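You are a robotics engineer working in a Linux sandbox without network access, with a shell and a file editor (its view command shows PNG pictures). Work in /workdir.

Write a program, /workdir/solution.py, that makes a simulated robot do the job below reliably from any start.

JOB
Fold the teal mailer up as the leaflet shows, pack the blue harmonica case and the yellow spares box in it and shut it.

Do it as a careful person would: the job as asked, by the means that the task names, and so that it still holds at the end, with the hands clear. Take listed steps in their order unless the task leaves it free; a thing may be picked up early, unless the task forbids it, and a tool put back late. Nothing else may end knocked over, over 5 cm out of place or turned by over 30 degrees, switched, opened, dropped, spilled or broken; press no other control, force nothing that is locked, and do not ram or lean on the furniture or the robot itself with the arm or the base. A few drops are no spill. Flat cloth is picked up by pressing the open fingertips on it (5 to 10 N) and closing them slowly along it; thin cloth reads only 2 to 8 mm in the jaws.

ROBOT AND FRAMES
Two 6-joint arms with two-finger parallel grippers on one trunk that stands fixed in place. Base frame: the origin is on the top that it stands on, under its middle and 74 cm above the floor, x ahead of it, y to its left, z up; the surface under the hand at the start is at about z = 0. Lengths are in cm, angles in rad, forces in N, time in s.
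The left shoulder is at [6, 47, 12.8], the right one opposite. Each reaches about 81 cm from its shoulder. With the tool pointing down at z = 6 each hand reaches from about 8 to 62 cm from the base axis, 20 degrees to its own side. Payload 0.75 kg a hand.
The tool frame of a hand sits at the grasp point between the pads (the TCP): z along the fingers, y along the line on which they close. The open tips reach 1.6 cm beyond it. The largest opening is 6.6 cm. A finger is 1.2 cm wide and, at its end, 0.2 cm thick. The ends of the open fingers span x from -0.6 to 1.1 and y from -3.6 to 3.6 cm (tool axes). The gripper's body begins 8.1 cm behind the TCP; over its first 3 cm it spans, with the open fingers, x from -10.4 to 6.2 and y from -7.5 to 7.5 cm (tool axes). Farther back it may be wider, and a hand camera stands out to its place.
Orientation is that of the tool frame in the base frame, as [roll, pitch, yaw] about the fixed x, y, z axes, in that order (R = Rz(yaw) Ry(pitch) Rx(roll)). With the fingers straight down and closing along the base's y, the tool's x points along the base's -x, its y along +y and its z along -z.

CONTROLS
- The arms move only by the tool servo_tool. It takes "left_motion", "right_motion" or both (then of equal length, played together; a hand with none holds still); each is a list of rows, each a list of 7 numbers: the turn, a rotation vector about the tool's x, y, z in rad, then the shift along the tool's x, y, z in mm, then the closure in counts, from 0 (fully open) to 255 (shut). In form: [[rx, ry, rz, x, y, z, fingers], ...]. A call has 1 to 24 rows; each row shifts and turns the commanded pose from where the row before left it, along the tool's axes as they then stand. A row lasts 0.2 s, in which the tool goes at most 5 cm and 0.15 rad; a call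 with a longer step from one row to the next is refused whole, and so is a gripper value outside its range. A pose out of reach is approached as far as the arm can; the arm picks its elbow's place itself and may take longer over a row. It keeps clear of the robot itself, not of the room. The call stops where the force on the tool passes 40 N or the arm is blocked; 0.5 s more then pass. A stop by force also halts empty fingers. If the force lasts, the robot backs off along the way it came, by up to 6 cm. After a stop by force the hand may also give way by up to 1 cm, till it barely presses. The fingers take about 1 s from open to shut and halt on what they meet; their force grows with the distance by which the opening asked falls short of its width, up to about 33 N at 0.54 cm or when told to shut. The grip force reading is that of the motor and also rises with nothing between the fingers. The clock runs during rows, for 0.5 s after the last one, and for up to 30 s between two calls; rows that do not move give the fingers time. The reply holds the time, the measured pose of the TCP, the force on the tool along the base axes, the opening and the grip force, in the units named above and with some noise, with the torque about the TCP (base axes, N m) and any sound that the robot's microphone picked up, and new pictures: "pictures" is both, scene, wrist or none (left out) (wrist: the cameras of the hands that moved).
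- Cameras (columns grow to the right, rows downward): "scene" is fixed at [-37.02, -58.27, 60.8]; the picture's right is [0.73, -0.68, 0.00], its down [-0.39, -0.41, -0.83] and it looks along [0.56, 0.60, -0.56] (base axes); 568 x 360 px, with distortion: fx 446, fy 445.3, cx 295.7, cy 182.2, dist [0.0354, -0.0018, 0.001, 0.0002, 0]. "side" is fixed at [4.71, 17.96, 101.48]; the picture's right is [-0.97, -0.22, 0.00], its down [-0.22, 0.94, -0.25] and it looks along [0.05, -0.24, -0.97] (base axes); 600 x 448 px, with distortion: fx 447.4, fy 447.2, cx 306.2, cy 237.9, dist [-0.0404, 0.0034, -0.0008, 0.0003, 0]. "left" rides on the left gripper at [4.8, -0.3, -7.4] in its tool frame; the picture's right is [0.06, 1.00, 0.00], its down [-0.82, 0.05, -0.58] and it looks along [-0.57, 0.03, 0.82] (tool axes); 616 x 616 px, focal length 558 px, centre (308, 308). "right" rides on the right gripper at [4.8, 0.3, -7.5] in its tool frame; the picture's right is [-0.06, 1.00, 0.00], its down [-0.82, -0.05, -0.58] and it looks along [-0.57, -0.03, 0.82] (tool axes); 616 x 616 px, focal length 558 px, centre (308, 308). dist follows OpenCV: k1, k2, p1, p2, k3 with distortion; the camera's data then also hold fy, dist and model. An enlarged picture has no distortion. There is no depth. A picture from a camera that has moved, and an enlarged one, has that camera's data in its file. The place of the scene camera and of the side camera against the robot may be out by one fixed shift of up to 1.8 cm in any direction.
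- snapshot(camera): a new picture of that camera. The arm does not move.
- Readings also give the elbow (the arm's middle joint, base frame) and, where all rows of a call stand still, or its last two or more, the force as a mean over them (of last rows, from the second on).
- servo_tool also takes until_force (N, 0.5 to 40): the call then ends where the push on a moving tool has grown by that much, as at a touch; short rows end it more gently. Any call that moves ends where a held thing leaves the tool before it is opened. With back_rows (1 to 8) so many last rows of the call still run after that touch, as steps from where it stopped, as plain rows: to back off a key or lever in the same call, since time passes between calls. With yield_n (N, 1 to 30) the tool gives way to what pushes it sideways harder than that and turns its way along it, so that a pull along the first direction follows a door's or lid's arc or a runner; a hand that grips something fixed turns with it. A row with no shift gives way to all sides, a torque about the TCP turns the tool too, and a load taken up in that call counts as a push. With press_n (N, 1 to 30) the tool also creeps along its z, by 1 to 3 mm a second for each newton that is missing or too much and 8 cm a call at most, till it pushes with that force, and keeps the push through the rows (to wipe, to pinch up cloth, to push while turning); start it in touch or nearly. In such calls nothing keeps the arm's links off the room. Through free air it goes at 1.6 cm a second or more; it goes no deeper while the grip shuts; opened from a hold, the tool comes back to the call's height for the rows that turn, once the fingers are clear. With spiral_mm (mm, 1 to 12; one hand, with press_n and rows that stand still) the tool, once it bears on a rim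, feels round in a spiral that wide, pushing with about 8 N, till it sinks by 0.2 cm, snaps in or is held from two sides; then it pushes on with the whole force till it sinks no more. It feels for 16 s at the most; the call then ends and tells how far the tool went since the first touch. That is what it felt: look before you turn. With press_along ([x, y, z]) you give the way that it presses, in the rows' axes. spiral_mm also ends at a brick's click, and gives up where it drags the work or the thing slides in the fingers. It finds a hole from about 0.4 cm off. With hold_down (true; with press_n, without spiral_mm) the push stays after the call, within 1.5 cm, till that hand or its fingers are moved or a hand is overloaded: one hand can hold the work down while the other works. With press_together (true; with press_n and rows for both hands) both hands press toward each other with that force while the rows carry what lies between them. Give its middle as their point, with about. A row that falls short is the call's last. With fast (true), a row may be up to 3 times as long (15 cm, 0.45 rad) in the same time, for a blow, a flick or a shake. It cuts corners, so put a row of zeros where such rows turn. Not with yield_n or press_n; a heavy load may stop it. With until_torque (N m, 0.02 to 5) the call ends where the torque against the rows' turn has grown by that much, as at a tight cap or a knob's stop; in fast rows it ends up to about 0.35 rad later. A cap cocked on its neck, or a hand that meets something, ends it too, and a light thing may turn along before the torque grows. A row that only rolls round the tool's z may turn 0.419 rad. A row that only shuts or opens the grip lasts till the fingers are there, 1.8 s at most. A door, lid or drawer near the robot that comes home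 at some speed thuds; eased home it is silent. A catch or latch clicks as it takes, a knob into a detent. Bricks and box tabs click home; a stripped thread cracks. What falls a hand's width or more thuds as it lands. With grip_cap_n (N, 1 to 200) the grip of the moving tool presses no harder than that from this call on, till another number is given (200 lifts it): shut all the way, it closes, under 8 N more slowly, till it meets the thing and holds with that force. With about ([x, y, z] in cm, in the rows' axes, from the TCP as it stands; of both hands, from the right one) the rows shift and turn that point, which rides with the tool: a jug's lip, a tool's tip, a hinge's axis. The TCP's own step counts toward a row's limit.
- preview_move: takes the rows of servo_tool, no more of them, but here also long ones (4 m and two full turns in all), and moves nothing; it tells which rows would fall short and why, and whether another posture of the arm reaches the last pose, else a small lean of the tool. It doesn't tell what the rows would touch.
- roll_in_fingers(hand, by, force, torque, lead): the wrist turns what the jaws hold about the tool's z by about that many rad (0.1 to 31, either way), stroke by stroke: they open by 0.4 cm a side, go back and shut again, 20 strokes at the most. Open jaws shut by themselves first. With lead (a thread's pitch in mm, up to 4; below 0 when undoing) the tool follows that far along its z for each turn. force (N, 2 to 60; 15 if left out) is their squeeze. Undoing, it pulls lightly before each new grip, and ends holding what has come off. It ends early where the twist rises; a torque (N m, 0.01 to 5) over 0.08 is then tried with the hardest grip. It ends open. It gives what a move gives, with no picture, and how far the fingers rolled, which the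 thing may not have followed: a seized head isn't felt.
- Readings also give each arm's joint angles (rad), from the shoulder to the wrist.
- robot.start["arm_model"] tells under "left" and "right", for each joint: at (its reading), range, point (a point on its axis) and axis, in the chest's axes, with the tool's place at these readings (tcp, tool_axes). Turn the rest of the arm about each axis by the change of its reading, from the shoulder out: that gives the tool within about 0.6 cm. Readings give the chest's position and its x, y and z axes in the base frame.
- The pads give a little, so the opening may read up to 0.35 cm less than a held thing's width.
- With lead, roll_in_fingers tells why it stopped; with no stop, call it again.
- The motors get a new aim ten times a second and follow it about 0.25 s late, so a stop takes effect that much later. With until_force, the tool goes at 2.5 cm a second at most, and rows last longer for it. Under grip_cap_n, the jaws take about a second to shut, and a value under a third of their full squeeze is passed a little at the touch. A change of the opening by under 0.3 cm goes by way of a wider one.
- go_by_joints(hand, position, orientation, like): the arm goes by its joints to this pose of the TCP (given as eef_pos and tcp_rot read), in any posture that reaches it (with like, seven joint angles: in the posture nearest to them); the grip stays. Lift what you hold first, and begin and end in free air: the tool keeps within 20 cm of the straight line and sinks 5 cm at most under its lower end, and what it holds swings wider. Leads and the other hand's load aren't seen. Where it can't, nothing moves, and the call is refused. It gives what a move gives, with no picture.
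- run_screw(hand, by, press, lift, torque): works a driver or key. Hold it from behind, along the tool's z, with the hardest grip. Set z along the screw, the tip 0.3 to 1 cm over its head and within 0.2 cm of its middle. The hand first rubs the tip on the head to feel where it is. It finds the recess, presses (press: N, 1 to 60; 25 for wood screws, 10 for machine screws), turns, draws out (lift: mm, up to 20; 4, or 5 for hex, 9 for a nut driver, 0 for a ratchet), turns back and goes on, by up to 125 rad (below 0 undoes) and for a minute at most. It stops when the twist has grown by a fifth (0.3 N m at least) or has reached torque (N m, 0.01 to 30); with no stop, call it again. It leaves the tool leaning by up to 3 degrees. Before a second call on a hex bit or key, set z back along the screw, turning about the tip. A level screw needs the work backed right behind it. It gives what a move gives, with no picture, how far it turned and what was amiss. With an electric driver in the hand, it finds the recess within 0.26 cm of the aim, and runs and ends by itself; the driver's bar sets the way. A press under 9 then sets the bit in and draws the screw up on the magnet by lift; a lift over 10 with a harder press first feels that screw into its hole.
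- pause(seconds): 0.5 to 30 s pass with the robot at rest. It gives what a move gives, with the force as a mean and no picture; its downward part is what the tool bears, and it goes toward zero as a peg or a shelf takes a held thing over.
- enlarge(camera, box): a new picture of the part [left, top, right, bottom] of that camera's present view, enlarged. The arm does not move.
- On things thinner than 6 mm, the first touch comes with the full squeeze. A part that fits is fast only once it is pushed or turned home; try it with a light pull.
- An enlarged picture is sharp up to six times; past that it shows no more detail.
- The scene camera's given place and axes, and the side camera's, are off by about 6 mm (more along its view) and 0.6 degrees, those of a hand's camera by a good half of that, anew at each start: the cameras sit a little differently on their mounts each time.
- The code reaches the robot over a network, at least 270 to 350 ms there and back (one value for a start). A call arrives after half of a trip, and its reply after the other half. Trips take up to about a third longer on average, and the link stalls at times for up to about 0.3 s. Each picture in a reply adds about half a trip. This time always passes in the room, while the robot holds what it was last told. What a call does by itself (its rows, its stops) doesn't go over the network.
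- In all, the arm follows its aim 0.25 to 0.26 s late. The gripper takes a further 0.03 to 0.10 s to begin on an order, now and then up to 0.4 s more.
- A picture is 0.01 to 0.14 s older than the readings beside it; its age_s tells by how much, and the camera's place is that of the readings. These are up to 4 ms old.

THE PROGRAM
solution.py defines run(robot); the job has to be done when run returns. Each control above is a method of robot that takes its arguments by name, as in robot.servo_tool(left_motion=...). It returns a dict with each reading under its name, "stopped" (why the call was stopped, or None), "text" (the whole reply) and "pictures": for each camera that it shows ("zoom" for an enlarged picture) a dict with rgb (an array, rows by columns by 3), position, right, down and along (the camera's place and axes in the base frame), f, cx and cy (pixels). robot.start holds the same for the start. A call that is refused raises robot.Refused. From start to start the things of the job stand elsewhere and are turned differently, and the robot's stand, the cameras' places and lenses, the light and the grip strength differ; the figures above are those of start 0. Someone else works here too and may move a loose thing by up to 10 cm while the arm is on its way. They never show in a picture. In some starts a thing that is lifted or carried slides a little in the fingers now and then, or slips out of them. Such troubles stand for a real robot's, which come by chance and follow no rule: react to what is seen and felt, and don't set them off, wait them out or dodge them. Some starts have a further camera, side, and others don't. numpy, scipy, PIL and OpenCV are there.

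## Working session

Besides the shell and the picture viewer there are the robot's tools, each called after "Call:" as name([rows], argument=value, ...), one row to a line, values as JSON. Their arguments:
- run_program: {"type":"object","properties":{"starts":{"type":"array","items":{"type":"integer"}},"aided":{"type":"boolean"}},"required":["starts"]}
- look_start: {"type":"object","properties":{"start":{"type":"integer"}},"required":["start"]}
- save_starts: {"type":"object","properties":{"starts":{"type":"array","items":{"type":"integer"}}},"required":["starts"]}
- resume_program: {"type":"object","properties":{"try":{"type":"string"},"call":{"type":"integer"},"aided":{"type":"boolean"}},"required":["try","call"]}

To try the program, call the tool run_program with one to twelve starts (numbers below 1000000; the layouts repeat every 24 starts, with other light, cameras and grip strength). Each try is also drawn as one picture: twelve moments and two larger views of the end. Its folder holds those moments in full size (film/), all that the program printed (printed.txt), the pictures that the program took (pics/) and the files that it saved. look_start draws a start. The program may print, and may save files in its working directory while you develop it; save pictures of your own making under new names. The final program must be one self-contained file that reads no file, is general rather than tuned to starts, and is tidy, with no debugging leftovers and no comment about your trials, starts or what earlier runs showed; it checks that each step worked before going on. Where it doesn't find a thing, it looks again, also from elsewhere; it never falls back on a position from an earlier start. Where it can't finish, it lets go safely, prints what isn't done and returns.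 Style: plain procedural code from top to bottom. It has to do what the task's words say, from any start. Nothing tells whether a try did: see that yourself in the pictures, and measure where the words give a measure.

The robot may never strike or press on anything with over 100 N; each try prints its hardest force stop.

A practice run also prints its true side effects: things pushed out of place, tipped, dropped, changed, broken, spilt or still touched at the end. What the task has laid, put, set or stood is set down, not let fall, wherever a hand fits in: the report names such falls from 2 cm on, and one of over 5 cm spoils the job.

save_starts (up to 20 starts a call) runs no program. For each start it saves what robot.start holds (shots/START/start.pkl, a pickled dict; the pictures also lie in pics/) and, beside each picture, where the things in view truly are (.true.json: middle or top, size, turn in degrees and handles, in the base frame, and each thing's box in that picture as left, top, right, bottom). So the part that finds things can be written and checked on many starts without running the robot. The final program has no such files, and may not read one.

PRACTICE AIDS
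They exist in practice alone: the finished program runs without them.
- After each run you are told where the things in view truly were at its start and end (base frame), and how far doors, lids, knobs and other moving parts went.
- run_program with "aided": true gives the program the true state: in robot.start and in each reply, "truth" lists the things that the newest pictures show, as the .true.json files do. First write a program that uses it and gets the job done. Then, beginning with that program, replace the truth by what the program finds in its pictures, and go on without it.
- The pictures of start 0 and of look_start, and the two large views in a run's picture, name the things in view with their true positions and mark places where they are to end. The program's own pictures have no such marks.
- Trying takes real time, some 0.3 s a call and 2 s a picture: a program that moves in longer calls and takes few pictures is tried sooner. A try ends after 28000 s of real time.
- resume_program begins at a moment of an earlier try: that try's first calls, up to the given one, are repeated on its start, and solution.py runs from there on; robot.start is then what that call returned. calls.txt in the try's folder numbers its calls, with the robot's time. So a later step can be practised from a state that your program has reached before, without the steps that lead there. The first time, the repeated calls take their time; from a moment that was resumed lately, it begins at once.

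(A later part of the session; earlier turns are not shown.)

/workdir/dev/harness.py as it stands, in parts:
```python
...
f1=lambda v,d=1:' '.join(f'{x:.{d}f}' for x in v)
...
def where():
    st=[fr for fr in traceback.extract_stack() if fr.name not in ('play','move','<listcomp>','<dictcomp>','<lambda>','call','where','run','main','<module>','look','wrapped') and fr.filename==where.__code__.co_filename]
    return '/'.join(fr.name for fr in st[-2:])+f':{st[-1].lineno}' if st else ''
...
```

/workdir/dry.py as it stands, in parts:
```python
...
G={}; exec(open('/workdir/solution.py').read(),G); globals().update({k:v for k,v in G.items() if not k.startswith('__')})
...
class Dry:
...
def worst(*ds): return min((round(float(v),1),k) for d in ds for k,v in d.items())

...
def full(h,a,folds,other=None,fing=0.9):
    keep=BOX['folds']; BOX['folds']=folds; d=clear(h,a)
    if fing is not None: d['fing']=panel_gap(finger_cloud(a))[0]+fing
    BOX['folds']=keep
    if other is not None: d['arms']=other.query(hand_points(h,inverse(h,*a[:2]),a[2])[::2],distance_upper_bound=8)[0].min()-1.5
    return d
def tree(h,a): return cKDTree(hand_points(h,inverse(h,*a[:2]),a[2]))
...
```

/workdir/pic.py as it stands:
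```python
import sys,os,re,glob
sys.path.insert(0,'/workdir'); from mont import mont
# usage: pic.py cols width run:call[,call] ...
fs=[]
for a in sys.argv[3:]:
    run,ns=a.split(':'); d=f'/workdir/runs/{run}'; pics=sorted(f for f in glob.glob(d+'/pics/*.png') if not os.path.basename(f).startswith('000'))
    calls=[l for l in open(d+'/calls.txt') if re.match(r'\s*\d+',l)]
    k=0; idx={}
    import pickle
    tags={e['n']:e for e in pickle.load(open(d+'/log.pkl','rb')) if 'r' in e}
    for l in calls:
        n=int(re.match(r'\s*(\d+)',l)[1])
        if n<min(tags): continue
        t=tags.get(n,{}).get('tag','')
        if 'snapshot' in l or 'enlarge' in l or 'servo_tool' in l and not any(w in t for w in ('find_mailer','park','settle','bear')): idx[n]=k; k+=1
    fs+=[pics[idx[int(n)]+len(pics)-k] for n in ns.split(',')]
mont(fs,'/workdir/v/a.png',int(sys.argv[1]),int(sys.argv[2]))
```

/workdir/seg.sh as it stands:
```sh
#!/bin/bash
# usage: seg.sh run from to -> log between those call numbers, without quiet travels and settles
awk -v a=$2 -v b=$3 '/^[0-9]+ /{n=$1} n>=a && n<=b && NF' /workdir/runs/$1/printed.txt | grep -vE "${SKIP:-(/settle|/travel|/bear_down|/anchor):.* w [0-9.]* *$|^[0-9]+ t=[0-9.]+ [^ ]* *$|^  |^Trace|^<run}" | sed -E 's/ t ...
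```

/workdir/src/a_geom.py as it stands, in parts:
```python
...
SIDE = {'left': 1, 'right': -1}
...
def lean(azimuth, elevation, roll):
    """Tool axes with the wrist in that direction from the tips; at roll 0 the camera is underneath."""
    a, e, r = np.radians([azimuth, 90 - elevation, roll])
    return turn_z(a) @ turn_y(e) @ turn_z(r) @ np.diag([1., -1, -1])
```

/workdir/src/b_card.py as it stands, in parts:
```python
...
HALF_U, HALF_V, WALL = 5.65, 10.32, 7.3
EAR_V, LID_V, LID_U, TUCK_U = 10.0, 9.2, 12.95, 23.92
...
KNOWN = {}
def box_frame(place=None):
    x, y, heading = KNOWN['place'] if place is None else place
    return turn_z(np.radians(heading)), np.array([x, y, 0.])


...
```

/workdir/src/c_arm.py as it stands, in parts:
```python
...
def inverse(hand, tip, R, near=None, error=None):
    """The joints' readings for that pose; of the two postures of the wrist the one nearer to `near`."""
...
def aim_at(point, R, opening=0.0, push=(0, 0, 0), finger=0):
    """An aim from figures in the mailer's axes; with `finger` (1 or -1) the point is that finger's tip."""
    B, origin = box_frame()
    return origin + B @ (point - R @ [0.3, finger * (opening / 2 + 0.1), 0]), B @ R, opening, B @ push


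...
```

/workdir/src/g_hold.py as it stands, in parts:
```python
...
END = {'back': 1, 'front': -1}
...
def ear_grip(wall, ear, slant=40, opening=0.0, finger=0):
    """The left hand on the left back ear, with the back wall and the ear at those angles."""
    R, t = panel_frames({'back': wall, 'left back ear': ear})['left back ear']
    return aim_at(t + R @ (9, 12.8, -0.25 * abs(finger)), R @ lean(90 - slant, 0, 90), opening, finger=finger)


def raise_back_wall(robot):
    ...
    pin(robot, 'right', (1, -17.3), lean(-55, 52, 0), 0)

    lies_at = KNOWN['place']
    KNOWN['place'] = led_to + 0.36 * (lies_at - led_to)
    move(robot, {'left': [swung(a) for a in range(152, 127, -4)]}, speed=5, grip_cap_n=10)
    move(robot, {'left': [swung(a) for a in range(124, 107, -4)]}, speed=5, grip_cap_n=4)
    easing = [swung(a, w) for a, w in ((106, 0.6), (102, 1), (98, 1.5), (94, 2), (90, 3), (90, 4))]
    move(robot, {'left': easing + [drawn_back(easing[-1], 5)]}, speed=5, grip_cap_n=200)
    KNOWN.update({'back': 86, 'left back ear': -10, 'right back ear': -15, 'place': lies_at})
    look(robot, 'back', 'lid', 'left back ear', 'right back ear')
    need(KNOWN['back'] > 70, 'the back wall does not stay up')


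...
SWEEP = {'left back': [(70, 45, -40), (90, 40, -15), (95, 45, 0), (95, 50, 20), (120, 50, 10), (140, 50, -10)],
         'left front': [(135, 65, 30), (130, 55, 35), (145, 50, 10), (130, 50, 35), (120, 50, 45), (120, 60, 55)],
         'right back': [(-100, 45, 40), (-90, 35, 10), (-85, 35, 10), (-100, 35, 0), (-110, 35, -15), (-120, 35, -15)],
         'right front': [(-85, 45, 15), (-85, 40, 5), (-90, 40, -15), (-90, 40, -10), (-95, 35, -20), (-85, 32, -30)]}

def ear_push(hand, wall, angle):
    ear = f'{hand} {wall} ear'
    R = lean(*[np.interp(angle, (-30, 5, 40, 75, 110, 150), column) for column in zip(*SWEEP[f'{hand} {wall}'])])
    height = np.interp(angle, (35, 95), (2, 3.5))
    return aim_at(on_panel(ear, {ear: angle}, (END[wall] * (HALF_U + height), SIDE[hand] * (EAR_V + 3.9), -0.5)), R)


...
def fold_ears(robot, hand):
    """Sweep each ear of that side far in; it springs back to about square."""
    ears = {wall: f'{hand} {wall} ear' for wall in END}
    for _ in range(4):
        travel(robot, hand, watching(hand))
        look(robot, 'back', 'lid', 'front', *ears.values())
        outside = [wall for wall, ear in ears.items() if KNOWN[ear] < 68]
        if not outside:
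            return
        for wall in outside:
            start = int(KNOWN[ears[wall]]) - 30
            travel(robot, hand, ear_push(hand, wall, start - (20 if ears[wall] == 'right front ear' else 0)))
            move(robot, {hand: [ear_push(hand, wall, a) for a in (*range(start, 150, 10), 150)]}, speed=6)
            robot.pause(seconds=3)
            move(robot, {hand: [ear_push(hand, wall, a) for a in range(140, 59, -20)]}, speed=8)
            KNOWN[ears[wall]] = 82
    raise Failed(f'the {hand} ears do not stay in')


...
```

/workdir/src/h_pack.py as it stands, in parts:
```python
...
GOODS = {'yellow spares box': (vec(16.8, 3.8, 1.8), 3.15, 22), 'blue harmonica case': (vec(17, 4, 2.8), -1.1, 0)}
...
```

View /workdir/v/a.png

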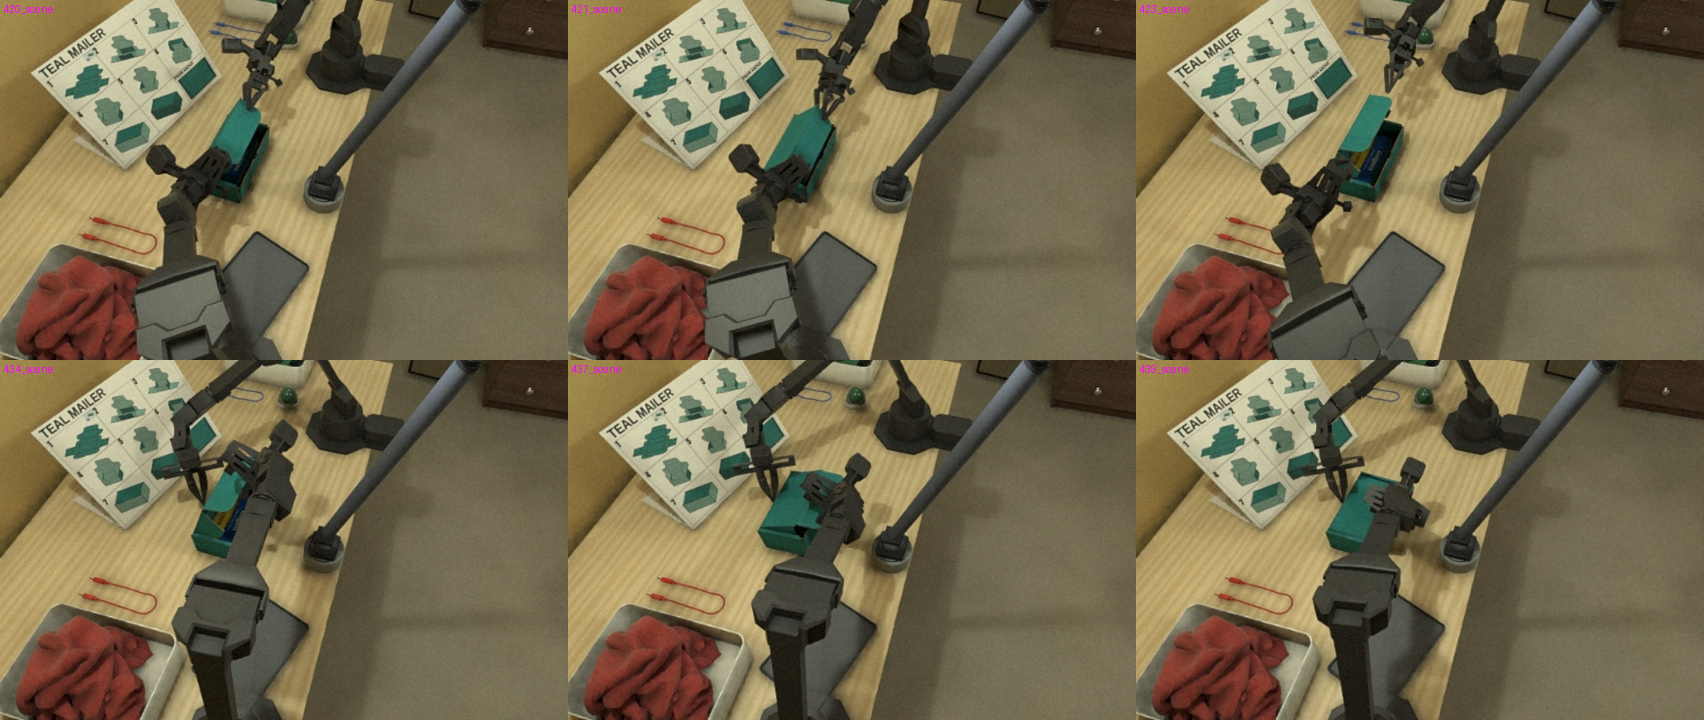

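```bash
cd /workdir && for d in runs/044_start9 runs/045* runs/046*; do echo $d $(stat -c %y $d/solution.py | cut -c12-19) $(stat -c %y $d/printed.txt | cut -c12-19) $(stat -c %y $(ls $d/pics/*.png | sed -n 6p) | cut -c12-19) $(stat -c %y $(ls $d/pics/*.png | tail -1) | cut -c12-19) $(ls $d/pics/*.png | wc -l) $(tail -1 $d/calls.txt | cut -c1-60); done; ./seg.sh 046_start9 125 268
```

```text
runs/044_start9 05:21:50 05:23:38 00:00:00 00:00:00 10 355 703.8 s enlarge
runs/045_start2 05:35:42 05:53:12 00:00:00 00:00:00 82 225 448.0 s servo_tool
runs/045_start22 05:35:44 05:42:53 00:00:00 00:00:00 62 117 252.9 s enlarge
runs/045_start6 05:35:45 05:39:24 00:00:00 00:00:00 41 66 110.3 s enlarge
runs/045_start9 05:35:42 05:44:51 00:00:00 00:00:00 53 130 260.0 s servo_tool
runs/046_start13 06:02:05 06:08:05 00:00:00 00:00:00 66 96 169.4 s enlarge
runs/046_start19 06:01:59 06:33:19 00:00:00 00:00:00 325 398 789.5 s go_by_joints
runs/046_start2 06:02:01 06:39:46 00:00:00 00:00:00 375 434 895.2 s enlarge
runs/046_start22 06:02:05 06:07:46 00:00:00 00:00:00 67 93 157.1 s enlarge
runs/046_start6 06:02:44 06:07:52 00:00:00 00:00:00 66 87 151.5 s enlarge
runs/046_start9 06:02:44 06:39:59 00:00:00 00:00:00 383 437 908.0 s enlarge
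129 build_left_wall:1042 | r -5.5 -5.4 5.0 e 1 1 2 F -5 -5 4 w 3.50 
132 build_left_wall:1044 | r -5.7 -5.7 4.6 e -0 -2 0 F 1 -7 14 w 0.20 
135 slide:801 | r -7.7 -3.8 4.6 e 0 -0 0 F -4 -9 2 w 0.20 >> place:23.6 -17.0 0.0 
SEE99 slide:803 [23.1 -16.9 -0.7] d 0.1 0.1 -0.7 err -0.4 -0.1 -0.7 fit 312 371 LFE=0/-13 RFE=0/-13
SEE101 fold_ears:960 [23.1 -16.7 -0.6] d 0.0 0.1 0.1 err -0.4 0.1 -0.6 fit 322 370 F=90/90 B=83/84 L=1/nan LBE=-11/-11 LFE=-10/-13 RFE=0/-13
145 travel:466 | l 8.8 12.8 1.4 e 0 1 -3 F -11 14 3 w 0.00 >> place:23.6 -16.7 0.0 
146 fold_ears:967 | l 3.5 6.9 3.6 e -2 0 -3 F -3 19 1 w 0.00 >> B:77 LBE:142 
148 fold_ears:969 | l 2.7 12.2 2.9 e -2 -2 -2 F 7 -14 -6 w 0.00 >> LBE:82 
150 fold_ears:967 | l -3.9 6.8 3.4 e -6 -1 -3 F -5 17 -0 w 0.00 >> LFE:3 place:24.6 -17.8 -10.0 
152 fold_ears:969 | l -2.8 12.3 2.5 e -3 -1 -3 F 0 -6 1 w 0.00 >> LFE:11 
153 travel:466 | l 0.1 22.9 9.2 e 1 -1 2 F 7 -14 -1 w 6.55 >> LFE:2 place:23.8 -16.7 -1.0 
SEE111 fold_ears:960 [23.4 -16.7 -1.2] d 0.3 0.0 -0.6 err -0.4 0.0 -0.2 fit 356 415 F=90/89 B=76/76 L=-0/nan LBE=83/82 LFE=2/2 RFE=0/-13
159 fold_ears:967 | l -1.5 9.2 2.7 e 18 23 -10 F 3 -13 1 w 0.00 >> LFE:99 place:24.1 -17.3 -2.0 stopped in row 18 (left hand): force 40 N
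162 fold_ears:969 | l -2.6 12.1 2.5 e -0 -3 -3 F 4 -10 -2 w 0.00 >> LFE:75 place:23.8 -17.0 0.0 
SEE118 fold_ears:960 [23.5 -16.9 -0.6] d 0.1 -0.2 0.6 err -0.4 0.1 -0.6 fit 348 406 F=90/89 B=76/77 L=0/nan LBE=83/82 LFE=72/75 RFE=0/-13
169 pry:821 | l -3.1 22.9 1.6 e -1 -2 0 F 1 -3 6 w 6.61 
170 pry:823 | l -3.0 22.5 0.5 e 0 3 -1 F -6 19 6 w 6.61 
171 pry:824 | l -3.0 23.0 0.4 e 0 2 -1 F 3 -7 2 w 5.24 
172 pry:828 | l -2.9 20.5 6.0 e 1 1 -1 F -5 16 -2 w 3.36 >> LO:6 LT:18 LI:30 
173 pry:829 | l -3.1 20.1 6.6 e -1 -0 -2 F -5 16 -3 w 6.58 >> LO:10 LT:12 LI:21 
174 pick_up_flap:836 | l -3.0 24.2 3.0 e 0 -1 2 F 2 -2 4 w 6.55 >> LO:-0 LT:5 LI:12 
175 pick_up_flap:839 | l -3.1 20.2 4.7 e -1 0 -2 F 0 3 5 w 3.47 >> LO:8 LT:12 LI:20 
176 pick_up_flap:840 | l -3.1 20.9 4.5 e -1 -4 4 F 5 -16 -1 w 0.22 >> LI:24 
177 lift_side:986 | l -3.0 13.4 12.1 e -0 1 -4 F -6 20 -5 w 0.20 >> LFE:87 LO:68 LT:6 LI:10 place:24.2 -16.7 -1.0 tilt:2.0 0.5 
178 lift_side:989 | l -2.9 19.2 13.9 e 1 -1 -1 F -1 0 -9 w 2.49 >> LFE:83 LO:33 
SEE130 lift_side:991 [23.6 -16.9 -0.9] d 0.1 -0.0 -0.3 err -0.4 -0.1 -0.9 fit 224 290 TILT(1, 0.4) LFE=72/83 LO=32/32 LT=23/6 RFE=0/-13
185 nudge_back_wall:1000 | l 6.1 10.5 11.2 e 4 -0 -4 F 17 -16 -1 w 0.00 >> B:89 LO:28 place:23.9 -16.8 0.0 
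186 nudge_back_wall:1001 | l 10.1 10.5 10.4 e 1 -0 -4 F -17 16 -1 w 0.00 
SEE135 nudge_back_wall:1003 [23.5 -16.8 -0.6] d -0.1 0.1 0.3 err -0.4 -0.0 -0.6 fit 267 364 TILT(1, 0.3) B=86/88 L=2/1 RFE=0/-13
192 roll_side:1025 | l -1.1 9.0 8.8 e 2 16 30 F -6 19 -0 w 6.58 >> B:84 LBE:90 LFE:90 LO:90 LT:31 LI:31 
193 roll_side:1025 | l -0.9 7.4 6.2 e 4 0 4 F -6 25 4 w 6.08 >> LT:63 place:24.1 -17.2 -1.0 tilt:0.0 0.2 
194 roll_side:1027 | l -1.2 8.4 2.6 e 1 -3 -0 F 0 -0 5 w 4.37 >> LT:94 LI:54 
195 roll_side:1028 | l -1.3 9.8 1.9 e -0 -3 5 F 1 -8 -1 w 0.84 >> LT:70 LI:110 
196 roll_side:1031 | l -1.2 9.8 1.8 e 1 -3 9 F 7 -22 8 w 0.87 >> LT:77 LI:103 
197 roll_side:1032 | l -1.2 9.8 1.2 e 1 -2 3 F 6 -18 2 w 5.01 
198 roll_side:1033 | l -1.5 9.9 1.3 e -2 -1 0 F -3 6 -1 w 0.84 >> place:23.9 -16.9 -1.0 
200 build_left_wall:1053 | r -5.5 -7.8 11.7 e 0 0 0 F 1 3 -9 w 3.50 
=== mark build_left_wall at call 200
SEE147 build_right_wall:1057 [23.7 -16.9 -0.9] d 0.2 -0.1 -0.4 err -0.4 -0.0 -0.9 fit 218 261 TILT(0, 0.4) F=90/89 B=83/85 RFE=0/-13
205 slide:801 | l -0.8 23.5 1.2 e -0 -4 -1 F 6 -17 -3 w 0.84 >> place:26.4 -3.2 7.0 
SEE149 slide:803 [26.0 -3.1 6.4] d -0.0 -0.1 0.4 err -0.4 -0.0 -0.6 fit 208 256 RFE=0/-13
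SEE152 fold_ears:960 [26.1 -3.0 6.5] d 0.1 0.1 0.1 err -0.3 -0.0 -0.5 fit 272 344 F=89/89 B=85/85 L=-1/nan RBE=-15/nan RFE=-11/nan
216 travel:466 | r 10.0 -13.3 2.0 e 11 -9 1 F -3 -16 8 w 0.00 >> place:26.4 -2.8 7.0 
218 travel:466 | r 9.5 -13.2 1.6 e 6 -8 -3 F 12 -2 -4 w 0.00 >> RBE:-6 
219 fold_ears:967 | r 3.5 -6.8 3.5 e -1 0 -3 F -5 -11 5 w 0.00 >> RBE:144 heard: click, click
221 fold_ears:969 | r 2.7 -12.3 2.9 e -1 0 -1 F -10 -4 4 w 0.00 >> RBE:83 place:26.7 -2.8 7.0 tilt:1.0 0.5 
223 fold_ears:967 | r -3.1 -6.9 3.4 e 2 -1 -3 F -7 -8 4 w 0.00 >> RFE:143 place:26.4 -3.0 6.0 
224 fold_ears:967 | r -3.2 -6.7 3.4 e 1 1 -2 F -7 -8 5 w 0.00 
226 fold_ears:969 | r -2.5 -12.1 2.7 e 0 3 -1 F 8 8 -9 w 0.00 >> RFE:85 
SEE165 fold_ears:960 [26.1 -3.0 6.1] d 0.1 0.0 -0.4 err -0.3 0.0 0.1 fit 220 321 TILT(1, 0.6) F=88/89 B=85/86 L=-0/nan RBE=87/nan RFE=91/nan
233 pry:821 | r -3.0 -22.9 1.8 e -0 1 1 F 1 -0 7 w 6.55 
234 pry:823 | r -3.0 -22.7 0.6 e -0 -5 -0 F -12 -21 15 w 6.61 
235 pry:824 | r -3.0 -23.0 0.5 e 0 -2 0 F 9 2 -0 w 5.18 
236 pry:828 | r -3.0 -20.5 6.3 e 0 -0 2 F 2 -2 -8 w 2.44 >> RO:6 RT:21 RI:33 
237 pry:829 | r -3.0 -20.0 7.0 e 0 1 2 F 4 3 -7 w 6.61 >> RO:9 RT:13 RI:22 tilt:1.0 0.8 
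238 pick_up_flap:836 | r -2.8 -24.3 2.8 e 2 -1 0 F 2 1 6 w 6.61 >> RO:-0 RT:7 RI:14 
239 pick_up_flap:839 | r -2.9 -20.1 4.9 e 1 1 -0 F 1 -2 8 w 3.50 >> RO:6 RT:12 RI:20 
240 pick_up_flap:840 | r -3.1 -21.0 4.2 e -1 4 1 F 0 10 4 w 0.25 >> RI:27 
241 lift_side:986 | r -2.9 -13.5 12.3 e 1 -1 -2 F -5 -12 -3 w 0.20 >> RO:68 RT:7 RI:10 
242 lift_side:989 | r -2.9 -19.3 14.1 e 1 0 2 F 2 3 -9 w 2.49 >> RO:32 RI:14 
SEE177 lift_side:991 [26.2 -2.7 6.2] d 0.0 0.3 0.1 err -0.2 0.4 0.2 fit 160 262 TILT(2, 1.0) RO=37/32 RT=14/8
247 slide:801 | l 0.9 9.4 1.3 e 1 -3 0 F -8 14 -0 w 0.84 >> place:26.3 -3.4 -9.0 tilt:1.0 0.2 
SEE179 slide:803 [25.9 -3.4 -9.7] d -0.1 -0.4 0.3 err -0.4 -0.0 -0.7 fit 234 302 TILT(1, 0.2)
254 roll_side:1025 | r -1.3 -8.5 8.2 e -0 -11 24 F -6 -11 3 w 6.58 >> RBE:90 RFE:90 RO:90 RT:37 RI:34 
255 roll_side:1025 | r -1.2 -7.5 6.0 e 1 -1 2 F -6 -16 4 w 6.02 >> RT:63 place:26.7 -3.2 -10.0 
256 roll_side:1027 | r -1.3 -8.5 2.8 e 0 1 1 F -6 -11 2 w 4.12 >> RT:97 RI:52 
257 roll_side:1028 | r -1.3 -9.4 2.3 e -0 6 10 F 3 13 11 w 1.76 >> RT:78 RI:92 
258 roll_side:1031 | r -1.3 -9.8 2.1 e 0 2 12 F 3 5 14 w 0.84 >> RT:71 RI:109 
259 roll_side:1032 | r -1.3 -9.9 1.9 e 0 2 10 F 1 3 5 w 4.96 >> RT:77 RI:102 
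260 roll_side:1033 | r -1.2 -9.8 2.1 e 1 2 8 F -5 -10 0 w 0.84 
261 build_right_wall:1063 | l -1.1 9.9 10.0 e 2 -2 -0 F -2 1 -9 w 4.03 >> LI:99 
263 slide:801 | r -1.1 -9.5 2.1 e -1 4 8 F -8 -11 7 w 0.84 >> place:25.3 -2.6 -1.0 
SEE192 slide:803 [25.0 -2.6 -0.9] d 0.5 0.4 -0.9 err -0.3 0.0 0.1 fit 236 304 F=89/89 B=85/86
268 build_right_wall:1066 | r -2.6 -10.5 9.6 e -3 0 -2 F 2 0 -9 w 4.06 
=== mark build_right_wall at call 268
```

```bash
cd /workdir && ./seg.sh 046_start2 128 200 | grep -E "fold_ears|roll_side|left_wall|slide"; echo; ./seg.sh 046_start19 128 215 | grep -E "fold_ears|roll_side|left_wall|slide"; cat > /tmp/s.py <<'E'
import pickle
for r in ('046_start9','046_start19','046_start2'):
    L=pickle.load(open(f'/workdir/runs/{r}/log.pkl','rb'))
    for i,e in enumerate(L):
        if e.get('fit') and 'fold_ears' in e['tag']:
            T=e['truth']; print(r,i,{k:T[k] for k in T if k in('front','left outer','right outer','tilt','left front ear')})
E
python3 - < /tmp/s.py; python3 pic.py 3 568 046_start9:149,150,152,158,159,162
```

```text
134 build_left_wall:1042 | r -5.6 -5.4 4.6 e 1 1 -2 F -6 -6 4 w 3.50 
137 build_left_wall:1044 | r -5.6 -5.5 4.8 e 1 0 2 F -6 -7 18 w 0.19 >> F:91 
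140 slide:801 | r -8.2 -4.1 4.8 e 4 1 2 F 8 9 1 w 0.19 >> place:23.7 -16.9 -1.0 
SEE103 slide:803 [23.5 -17.0 -0.4] d 0.5 0.0 -0.4 err -0.0 -0.2 -0.4 fit 325 389 LFE=0/-12 RFE=0/-12
SEE105 fold_ears:960 [23.4 -17.0 -0.2] d -0.1 0.0 0.2 err -0.1 -0.2 -0.2 fit 358 406 F=89/90 B=89/89 L=-1/nan LBE=-16/-15 LFE=-10/nan RFE=0/-12
151 fold_ears:967 | l 3.4 6.9 3.6 e 1 -0 -1 F -3 16 2 w 0.00 >> B:78 LBE:144 
153 fold_ears:969 | l 2.5 12.2 2.4 e -1 -1 -4 F 5 -14 -7 w 0.00 >> LBE:83 
155 fold_ears:967 | l -3.0 6.8 3.8 e 3 -1 1 F 0 18 0 w 0.00 >> LFE:167 place:23.2 -16.9 1.0 
157 fold_ears:969 | l -2.6 12.3 2.3 e 0 -1 -5 F 2 -7 1 w 0.00 >> LFE:97 
SEE115 fold_ears:960 [23.2 -17.0 0.3] d -0.3 -0.1 0.5 err -0.1 -0.1 0.3 fit 363 421 F=89/90 B=77/77 L=-1/nan LBE=84/83 LFE=93/97 RFE=0/-12
189 roll_side:1025 | l -1.3 9.1 8.8 e 0 17 30 F -4 18 1 w 6.57 >> LBE:90 LO:90 LT:22 LI:41 
190 roll_side:1025 | l -1.1 7.5 6.3 e 2 2 5 F -6 24 7 w 6.08 >> LBE:94 LT:50 LI:46 place:23.4 -17.1 -1.0 
191 roll_side:1027 | l -1.4 8.6 2.6 e -1 -1 -1 F -6 27 0 w 4.09 >> LBE:90 LFE:93 LT:98 LI:51 
192 roll_side:1028 | l -1.3 9.9 1.8 e -0 -2 5 F 5 -24 7 w 0.84 >> LFE:90 LT:71 LI:110 
193 roll_side:1031 | l -1.3 9.9 1.8 e -0 -2 8 F 6 -24 8 w 0.81 >> LT:75 LI:105 
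194 roll_side:1032 | l -1.4 10.1 1.5 e -1 1 6 F -3 10 -1 w 4.99 
195 roll_side:1033 | l -1.3 10.0 2.3 e -0 -1 10 F -6 24 1 w 0.84 
196 build_left_wall:1053 | r -5.8 -7.3 11.6 e 1 2 -0 F -0 2 -8 w 3.47 
=== mark build_left_wall at call 196

131 build_left_wall:1042 | r -5.6 -5.5 4.6 e 0 0 -2 F -7 -6 2 w 3.49 
135 build_left_wall:1044 | r -5.7 -5.6 4.6 e -0 -1 -0 F 2 -9 24 w 0.18 
138 slide:801 | r -8.2 -4.4 4.6 e 1 -0 0 F 9 10 -2 w 0.18 >> place:23.0 -16.6 1.0 
SEE101 slide:803 [23.1 -16.9 0.6] d 0.1 0.1 0.6 err 0.1 -0.3 -0.4 fit 306 370 RFE=0/-13
SEE103 fold_ears:960 [23.0 -16.9 0.7] d -0.0 -0.0 0.1 err 0.1 -0.3 -0.3 fit 307 366 F=89/89 B=88/88 L=-0/nan LBE=-13/-13 LFE=-8/-13 RFE=0/-13
149 fold_ears:967 | l 3.1 7.1 3.6 e -3 2 -2 F -4 19 2 w 0.00 >> B:79 LBE:138 
150 fold_ears:967 | l 3.4 6.9 3.6 e -0 1 -1 F -2 19 1 w 0.00 
152 fold_ears:969 | l 2.6 12.2 2.7 e -1 -1 -2 F 6 -15 -6 w 0.00 >> LBE:81 
154 fold_ears:967 | l -1.6 9.1 2.6 e 17 22 -11 F 4 -13 -2 w 0.00 >> LFE:97 place:23.3 -17.4 -1.0 stopped in row 19 (left hand): force 40 N
157 fold_ears:969 | l -1.7 9.1 2.4 e 9 -32 -6 F 1 -9 4 w 0.00 stopped in row 3 (left hand): force 40 N
SEE116 fold_ears:960 [23.4 -17.7 -0.4] d 0.4 -0.8 -1.1 err 0.1 -0.3 -0.4 fit 326 384 F=89/90 B=77/77 L=-0/nan LBE=82/81 LFE=63/60 RFE=0/-13
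165 fold_ears:967 | l -2.8 7.1 3.4 e 5 2 -3 F -3 25 0 w 0.00 >> LFE:172 
167 fold_ears:969 | l -2.6 12.2 2.4 e -0 -2 -4 F 1 -7 2 w 0.00 >> LFE:100 place:23.2 -17.4 1.0 
SEE122 fold_ears:960 [23.3 -17.6 0.0] d -0.0 0.0 0.4 err 0.0 -0.2 0.0 fit 353 412 F=89/90 B=77/77 L=-1/nan LBE=82/81 LFE=96/100 RFE=0/-13
198 roll_side:1025 | l -1.2 8.9 8.7 e 1 15 29 F -6 20 0 w 6.59 >> LBE:93 LO:91 LT:26 LI:35 
199 roll_side:1025 | l -1.0 7.5 6.4 e 3 1 6 F -6 26 4 w 6.08 >> B:85 LFE:108 LT:56 place:23.4 -17.4 -1.0 
200 roll_side:1027 | l -1.3 8.5 2.5 e 0 -2 -2 F -6 20 1 w 4.10 >> LFE:95 LT:96 LI:54 
201 roll_side:1028 | l -1.2 9.8 1.9 e 1 -2 6 F 1 -12 4 w 0.83 >> LFE:90 LT:70 LI:110 
202 roll_side:1031 | l -1.2 9.8 1.9 e 1 -2 10 F 5 -19 11 w 0.83 >> LT:77 LI:104 
203 roll_side:1032 | l -1.2 9.8 1.9 e 1 -3 10 F -3 10 0 w 5.00 
204 roll_side:1033 | l -1.2 9.8 1.9 e 1 -2 6 F -6 20 1 w 0.83 
206 build_left_wall:1053 | r -5.5 -7.8 11.6 e 1 0 0 F 1 4 -10 w 3.49 
=== mark build_left_wall at call 206
211 slide:801 | l -0.3 24.0 1.9 e 0 -6 6 F 6 -18 2 w 0.83 >> place:25.7 -3.2 6.0 
SEE154 slide:803 [25.9 -3.6 6.3] d -0.1 -0.6 0.3 err 0.2 -0.5 0.3 fit 163 259 TILT(1, 0.4) RFE=0/-13
046_start9 101 {'front': 89.5, 'left front ear': -13.0, 'left outer': 0.0, 'right outer': 0.0, 'tilt': (0, 0.2)}
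046_start9 111 {'front': 89.2, 'left front ear': 1.7, 'left outer': 0.1, 'right outer': 0.3, 'tilt': (0, 0.2)}
046_start9 118 {'front': 89.4, 'left front ear': 75.0, 'left outer': 0.0, 'right outer': 0.2, 'tilt': (0, 0.2)}
046_start9 152 {'front': 89.4, 'left front ear': 89.5, 'left outer': 89.8, 'right outer': 0.1, 'tilt': (0, 0.2)}
046_start9 165 {'front': 89.3, 'left front ear': 89.5, 'left outer': 89.7, 'right outer': 0.2, 'tilt': (1, 0.6)}
046_start19 103 {'front': 89.4, 'left front ear': -12.9, 'left outer': 0.1, 'right outer': 0.0, 'tilt': (0, 0.2)}
046_start19 116 {'front': 89.7, 'left front ear': 60.2, 'left outer': 0.0, 'right outer': 0.3, 'tilt': (0, 0.2)}
046_start19 122 {'front': 89.6, 'left front ear': 99.9, 'left outer': 0.0, 'right outer': 0.2, 'tilt': (0, 0.2)}
046_start19 157 {'front': 89.7, 'left front ear': 89.5, 'left outer': 89.8, 'right outer': 0.2, 'tilt': (1, 0.3)}
046_start19 171 {'front': 89.7, 'left front ear': 89.5, 'left outer': 89.7, 'right outer': -0.1, 'tilt': (1, 0.3)}
046_start2 105 {'front': 89.5, 'left outer': 0.0, 'right outer': 0.0, 'tilt': (0, 0.2)}
046_start2 115 {'front': 89.5, 'left front ear': 97.2, 'left outer': 0.0, 'right outer': 0.1, 'tilt': (0, 0.2)}
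046_start2 150 {'front': 89.6, 'left front ear': 89.5, 'left outer': 89.8, 'right outer': 0.2, 'tilt': (2, 0.5)}
046_start2 164 {'front': 89.5, 'left front ear': 89.5, 'left outer': 89.7, 'right outer': -0.2, 'tilt': (1, 0.3)}
```

View /workdir/v/a.png

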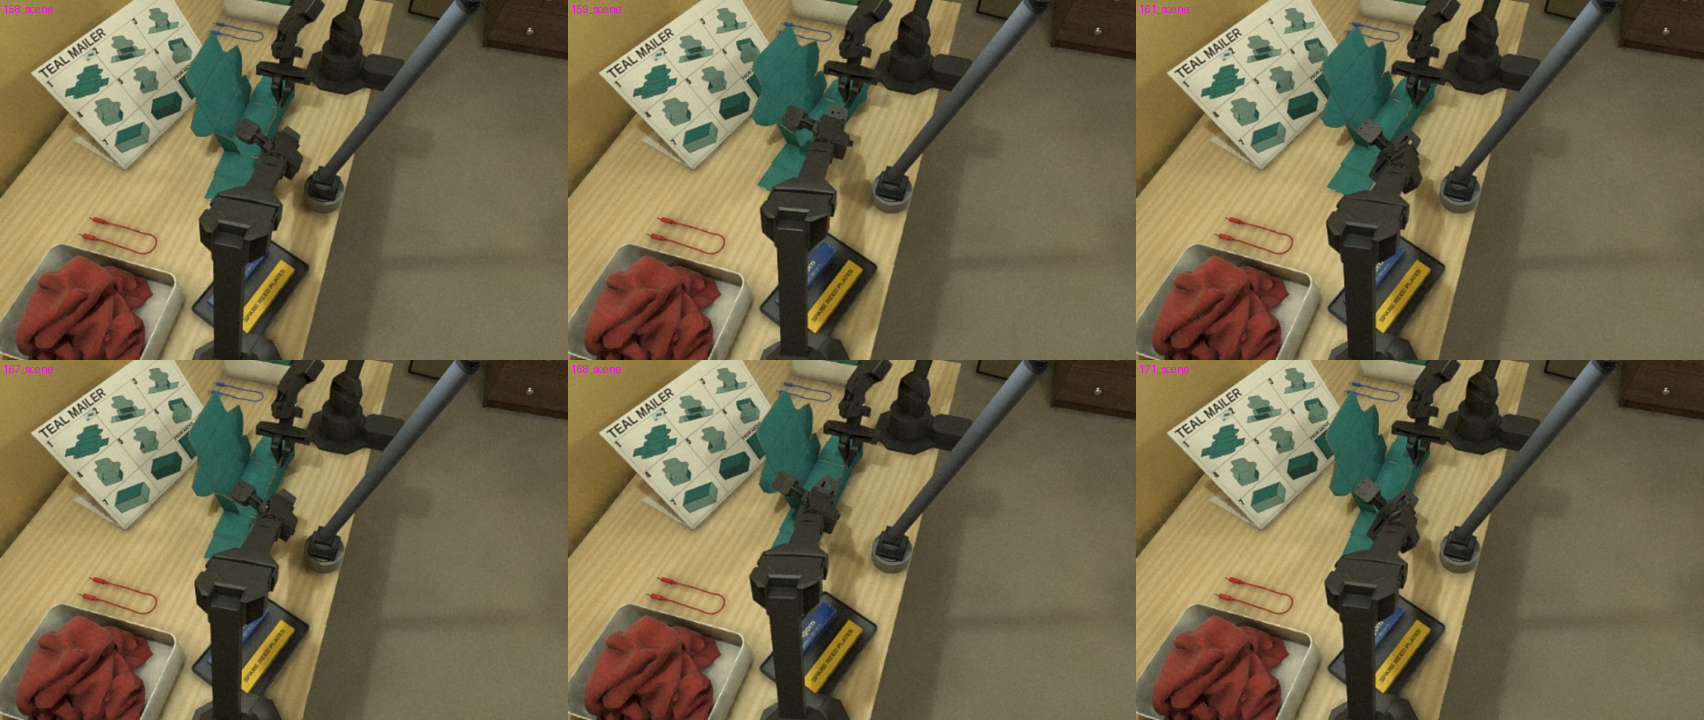

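```bash
cd /workdir && cat > /tmp/s.py <<'E'
from dry import *
KNOWN.update({'back':80,'front':90,'left back ear':82,'right back ear':-13,'right front ear':-13,'place':V(23,-17,0)})
other=tree('right',aim_at((-HALF_U,-5.5,4.6),lean(-90,70,180),0))
def fc(a):
    F=[]
    for s in np.arange(1.5,9,0.4):
        x0,x1=np.interp(s,[0,6.7,9],[-.2,-2.6,-2.3]),np.interp(s,[0,6.7,9],[.85,2.8,2.3]); y=np.interp(s,[0,4,5.5,7],[.15,1.85,2.4,2.6])
        F+=[[x*(1 if yy==0 else 0.6),g*(a[2]/2+yy),-s] for g in (1,-1) for x in (x0,0,x1) for yy in (0,y)]
    return a[0]+np.array(F)@a[1].T
def pushed_to(h,wall,a):
    # the angle to which the flank would push the ear
    B,o=box_frame(); P=(fc(a)-o)@B; s=SIDE[h]
    du=-END[wall]*P[:,0]+HALF_U; dv=s*P[:,1]-EAR_V; r=np.hypot(du,dv); ang=np.degrees(np.arctan2(du,dv))
    top=np.interp(r,[0,2.8,5.2],[7.2,7.0,5.6]); ok=(r<5.2)&(P[:,2]<top)
    if not ok.any(): return -99,0
    k=np.argmax(np.where(ok,ang,-999)); return ang[k],r[k]
def rep(h,wall,leans):
    G['SWEEP'][f'{h} {wall}']=leans
    for a in (-40,-10,20,50,80,100,120,150):
        A=ear_push(h,wall,a); d=full(h,A,{f'{h} {wall} ear':max(a,-13)},other if h=='left' else None,None)
        print(a,worst(d),'q',np.degrees(inverse(h,*A[:2])).round(),'flank %.0f r %.1f'%pushed_to(h,wall,A))
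    print()
rep('left','front',SWEEP['left front'])
rep('left','front',[(-a,e,-r) for a,e,r in SWEEP['right front']])
rep('left','back',SWEEP['left back'])
KNOWN['place']=V(26,-3,6); rep('right','front',SWEEP['right front'])
E
python3 - < /tmp/s.py
```

```text
-40 (-0.1, 'mast') q [ 87.  27.  93. -24.  44.  87.] flank -28 r 5.1
-10 (1.0, 'mast') q [ 86.  24. 101. -33.  35.  95.] flank -9 r 5.0
20 (1.8, 'mast') q [ 86.  24. 104. -49.  33. 104.] flank 14 r 4.4
50 (3.2, 'mast') q [ 85.  26. 101. -53.  35. 103.] flank 40 r 4.2
80 (3.5, 'q5') q [ 81.  25. 101. -47.  26. 104.] flank 72 r 3.7
100 (3.0, 'q5') q [ 79.  26.  98. -39.  23.  96.] flank 92 r 3.8
120 (2.5, 'card') q [ 79.  28.  93. -27.  25.  88.] flank 126 r 1.7
150 (2.6, 'card') q [ 80.  33.  82. -16.  38.  85.] flank 180 r 1.6

-40 (1.5, 'q5') q [  75.   21.  114.   82.   14. -111.] flank -12 r 5.1
-10 (2.0, 'q5') q [  72.   20.  117.   98.   17. -124.] flank 3 r 5.1
20 (2.3, 'q5') q [  69.   21.  117.  107.   19. -120.] flank 22 r 5.1
50 (2.0, 'q5') q [  68.   22.  114.  104.   17. -106.] flank 44 r 5.2
80 (1.9, 'q5') q [  68.   24.  110.   97.   17. -101.] flank 67 r 5.1
100 (1.7, 'q5') q [  69.   25.  109.  113.   15. -107.] flank 84 r 4.2
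120 (2.0, 'q5') q [  69.   27.  107.  119.   17. -108.] flank 105 r 3.3
150 (3.1, 'card') q [ 68.  30. 103. 109.  24. -96.] flank 138 r 2.4

-40 (1.2, 'card') q [  50.   37.   85.   56.   47. -136.] flank -29 r 5.0
-10 (2.3, 'card') q [  53.   30.   99.   70.   34. -127.] flank -5 r 5.1
20 (2.6, 'card') q [  58.   26.  107.   81.   22. -110.] flank 19 r 5.0
50 (2.2, 'q5') q [ 62.  24. 104.  58.  18. -68.] flank 42 r 4.9
80 (1.8, 'card') q [ 66.  25.  99.  31.  20. -23.] flank 70 r 3.9
100 (1.8, 'card') q [71. 26. 96. -9. 18. 24.] flank 92 r 3.9
120 (1.6, 'card') q [ 75.  29.  91. -31.  25.  50.] flank 114 r 3.3
150 (1.4, 'card') q [ 78.  36.  80. -40.  38.  54.] flank 148 r 3.7

-40 (2.3, 'elbow') q [  45.   -0.  147.   85.   36. -145.] flank -12 r 5.1
-10 (2.4, 'elbow') q [  39.    2.  147.   85.   41. -145.] flank 3 r 5.1
20 (2.7, 'elbow') q [  35.    5.  145.   88.   43. -135.] flank 22 r 5.1
50 (3.2, 'elbow') q [  36.    6.  142.   88.   42. -123.] flank 44 r 5.2
80 (3.5, 'card') q [  38.    7.  139.   89.   41. -122.] flank 67 r 5.1
100 (3.7, 'card') q [  40.    7.  139.   97.   40. -120.] flank 84 r 4.2
120 (3.4, 'card') q [  41.    9.  139.  101.   42. -118.] flank 105 r 3.3
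150 (2.8, 'card') q [  42.   13.  135.   97.   47. -112.] flank 138 r 2.4
```

```bash
cd /workdir && W=230 ./seg.sh 046_start19 278 345; cat > /tmp/s.py <<'E'
from dry import *
for n in range(24):
    T={t['name']:t for t in Dry(n).start['truth']}
    tr=[t for k,t in T.items() if 'tray' in k]
    print(n,*[f"{k[:4]} {f1(T[k]['centre'][:2])} {T[k]['yaw']}" for k in GOODS],'| mailer',f1(T['teal mailer']['centre'][:2]),T['teal mailer']['yaw']+90, 'side' in Dry(n).start['pictures'], [ (t['size'],t['yaw']) for t in tr] if n<2 else '')
E
python3 - < /tmp/s.py
```

```text
278 build_right_wall:1066 | r -2.2 -10.3 9.3 e 0 -0 -5 F 1 -0 -8 w 4.03 
=== mark build_right_wall at call 278
SEE206 search_goods:1111 yellow [9.5 26.0 5.4] area 95 err 0.5 -0.3 0 z 1.3 tilt 0.0 inbox -15.0 29.0 1.3
SEE208 pick_goods:1131 yellow [9.6 26.1 5.4] area 62 err 0.6 -0.2 0 z 1.3 tilt 0.0 inbox -15.0 29.0 1.3
290 pick_goods:1136 | l -15.1 28.8 1.0 e -1 -1 0 F 2 -2 7 w 6.01 
291 pick_goods:1138 | l -15.1 28.8 0.9 e -1 -0 -1 F -0 0 10 w 3.74 
292 pick_goods:1140 | l -15.1 29.0 12.0 e -0 1 0 F -1 -2 -9 w 3.74 >> yello:9.1 26.4 12.4 5.0 1.0 
293 stow_goods:1150 | l -5.2 8.1 12.4 e -2 1 -6 F -6 18 -6 w 3.74 >> yello:19.4 5.5 12.7 89.0 1.0 
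SEE213 stow_goods:1152 [24.7 -2.8 0.4] d 0.0 -0.1 0.3 err 0.2 -0.4 -0.6 fit 263 361
298 stow_goods:1153 | l -3.1 0.2 10.2 e -3 2 -8 F -7 23 -6 w 3.71 >> yello:21.5 -2.5 10.2 91.0 2.0 
302 stow_goods:1156 | l 2.6 0.1 2.4 e -2 1 -7 F 0 -5 5 w 3.71 >> yello:27.2 -2.5 2.3 91.0 22.0 
306 stow_goods:1159 | l 2.9 -0.1 1.8 e -3 -1 3 F -3 -4 16 w 3.71 >> yello:27.5 -2.7 1.8 90.0 22.0 
310 stow_goods:1161 | l 2.9 0.2 1.2 e -0 2 -3 F 2 -5 1 w 4.43 >> place:25.1 -2.7 1.0 yello:27.6 -2.7 1.2 93.0 0.0 
311 stow_goods:1162 | l -2.9 0.0 12.3 e -1 0 -7 F -5 16 -7 w 6.59 >> yello:27.3 -2.6 1.2 93.0 0.0 
SEE228 stow_goods:1163 [25.2 -3.0 1.0] d 0.5 -0.1 0.6 err 0.1 -0.3 0.0 fit 258 357
SEE229 stow_goods:1165 yellow [27.5 -2.7 91.0] area 41 err 0.2 -0.1 -2 z 1.2 tilt 0.0 inbox 2.2 0.1 1.2
SEE231 search_goods:1111 blue h [8.8 33.2 185.0] area 144 err 0.4 -0.2 0 z 1.8 tilt 0.0 inbox -16.1 36.5 1.8
322 travel:466 | l -15.2 35.9 8.3 e 5 -6 17 F 7 -8 3 w 6.59 left hand out of reach, approached as far as the arm can: row 12 (row 12: the arm would meet the robot's body; short by 1.6 cm and 0.0 rad)
325 travel:466 | l -15.1 35.9 8.2 e 6 -6 16 F 6 -5 4 w 6.59 left hand out of reach, approached as far as the arm can: row 1 (row 1: the arm would meet the robot's body; short by 2.1 cm and 0.035 rad)
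SEE238 pick_goods:1131 blue h [8.8 33.2 184.2] area 112 err 0.3 -0.2 -1 z 1.8 tilt 0.0 inbox -16.1 36.5 1.8
332 pick_goods:1136 | l -15.1 35.9 8.1 e 7 -6 66 F 3 -2 2 w 6.01 left hand out of reach, approached as far as the arm can: row 1 (row 1: the arm would meet the robot's body; short by 1.2 cm and 0.017 rad)
334 pick_goods:1138 | l -15.1 35.8 7.8 e 7 -7 62 F 1 -2 7 w 0.00 left hand out of reach, approached as far as the arm can: row 1 (row 1: the arm would meet the robot's body; short by 2.0 cm and 0.017 rad)
SEE246 search_goods:1111 blue h [8.8 33.2 185.0] area 144 err 0.4 -0.2 0 z 1.8 tilt 0.0 inbox -16.1 36.5 1.8
343 travel:466 | l -15.1 35.9 8.2 e 6 -7 16 F 7 -9 3 w 6.59 left hand out of reach, approached as far as the arm can: row 12 (row 12: the arm would meet the robot's body; short by 1.7 cm and 0.0 rad)
0 yell 15.4 16.8 2.0 blue 15.1 24.0 2.0 | mailer 6.8 -19.0 13.0 True [([16.0, 23.0, 1.2], -88.0)]
1 yell 7.9 17.2 1.0 blue 7.8 24.4 1.0 | mailer 5.3 -17.5 15.0 True []
2 yell 18.0 16.5 -1.0 blue 18.2 23.7 -1.0 | mailer 5.2 -18.7 1.0 True 
3 yell 7.0 17.0 3.0 blue 6.7 24.2 3.0 | mailer 8.8 -18.4 0.0 True 
4 yell 5.3 25.2 -75.0 blue 12.3 27.1 -75.0 | mailer 11.0 -18.4 -3.0 True 
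5 yell 14.0 17.4 0.0 blue 14.0 24.6 0.0 | mailer 13.3 -13.6 -11.0 True 
6 yell 7.9 19.0 -1.0 blue 8.1 26.2 -1.0 | mailer 12.6 -20.5 -37.0 True 
7 yell 7.3 16.6 -7.0 blue 8.1 23.8 -7.0 | mailer 6.5 -17.9 19.0 True 
8 yell 6.8 25.4 -78.0 blue 13.8 27.0 -78.0 | mailer 10.0 -18.7 30.0 True 
9 yell 6.0 28.7 -109.0 blue 12.8 26.3 -109.0 | mailer 12.3 -14.1 -3.0 True 
10 yell 1.6 25.6 -103.0 blue 8.7 24.0 -103.0 | mailer 6.3 -16.3 -2.0 True 
11 yell 14.9 25.3 91.0 blue 7.7 25.2 91.0 | mailer 12.6 -20.1 3.0 True 
12 yell 13.1 16.9 1.0 blue 13.0 24.1 1.0 | mailer 10.3 -16.6 -10.0 True 
13 yell 5.1 24.6 -104.0 blue 12.1 22.8 -104.0 | mailer 7.2 -17.5 -21.0 True 
14 yell 15.0 17.4 1.0 blue 14.8 24.6 1.0 | mailer 7.6 -18.4 -22.0 True 
15 yell 7.5 29.2 -180.0 blue 7.5 22.0 -180.0 | mailer 9.0 -19.5 2.0 True 
16 yell 13.1 17.2 -1.0 blue 13.3 24.4 -1.0 | mailer 9.4 -19.7 -25.0 True 
17 yell 11.0 17.0 2.0 blue 10.7 24.2 2.0 | mailer 10.1 -19.8 16.0 True 
18 yell 17.6 22.6 172.0 blue 16.6 15.4 172.0 | mailer 11.7 -17.0 22.0 True 
19 yell 9.0 26.3 5.0 blue 8.4 33.5 5.0 | mailer 11.0 -16.4 6.0 True 
20 yell 4.6 24.8 -180.0 blue 4.7 17.6 -180.0 | mailer 5.5 -19.9 14.0 True 
21 yell 9.0 29.5 177.0 blue 8.6 22.3 177.0 | mailer 11.9 -18.1 11.0 True 
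22 yell 0.1 24.3 -61.0 blue 6.5 27.7 -61.0 | mailer 2.3 -19.6 23.0 True 
23 yell 2.3 23.9 -83.0 blue 9.5 24.9 -83.0 | mailer 12.8 -19.2 -38.0 True 
```

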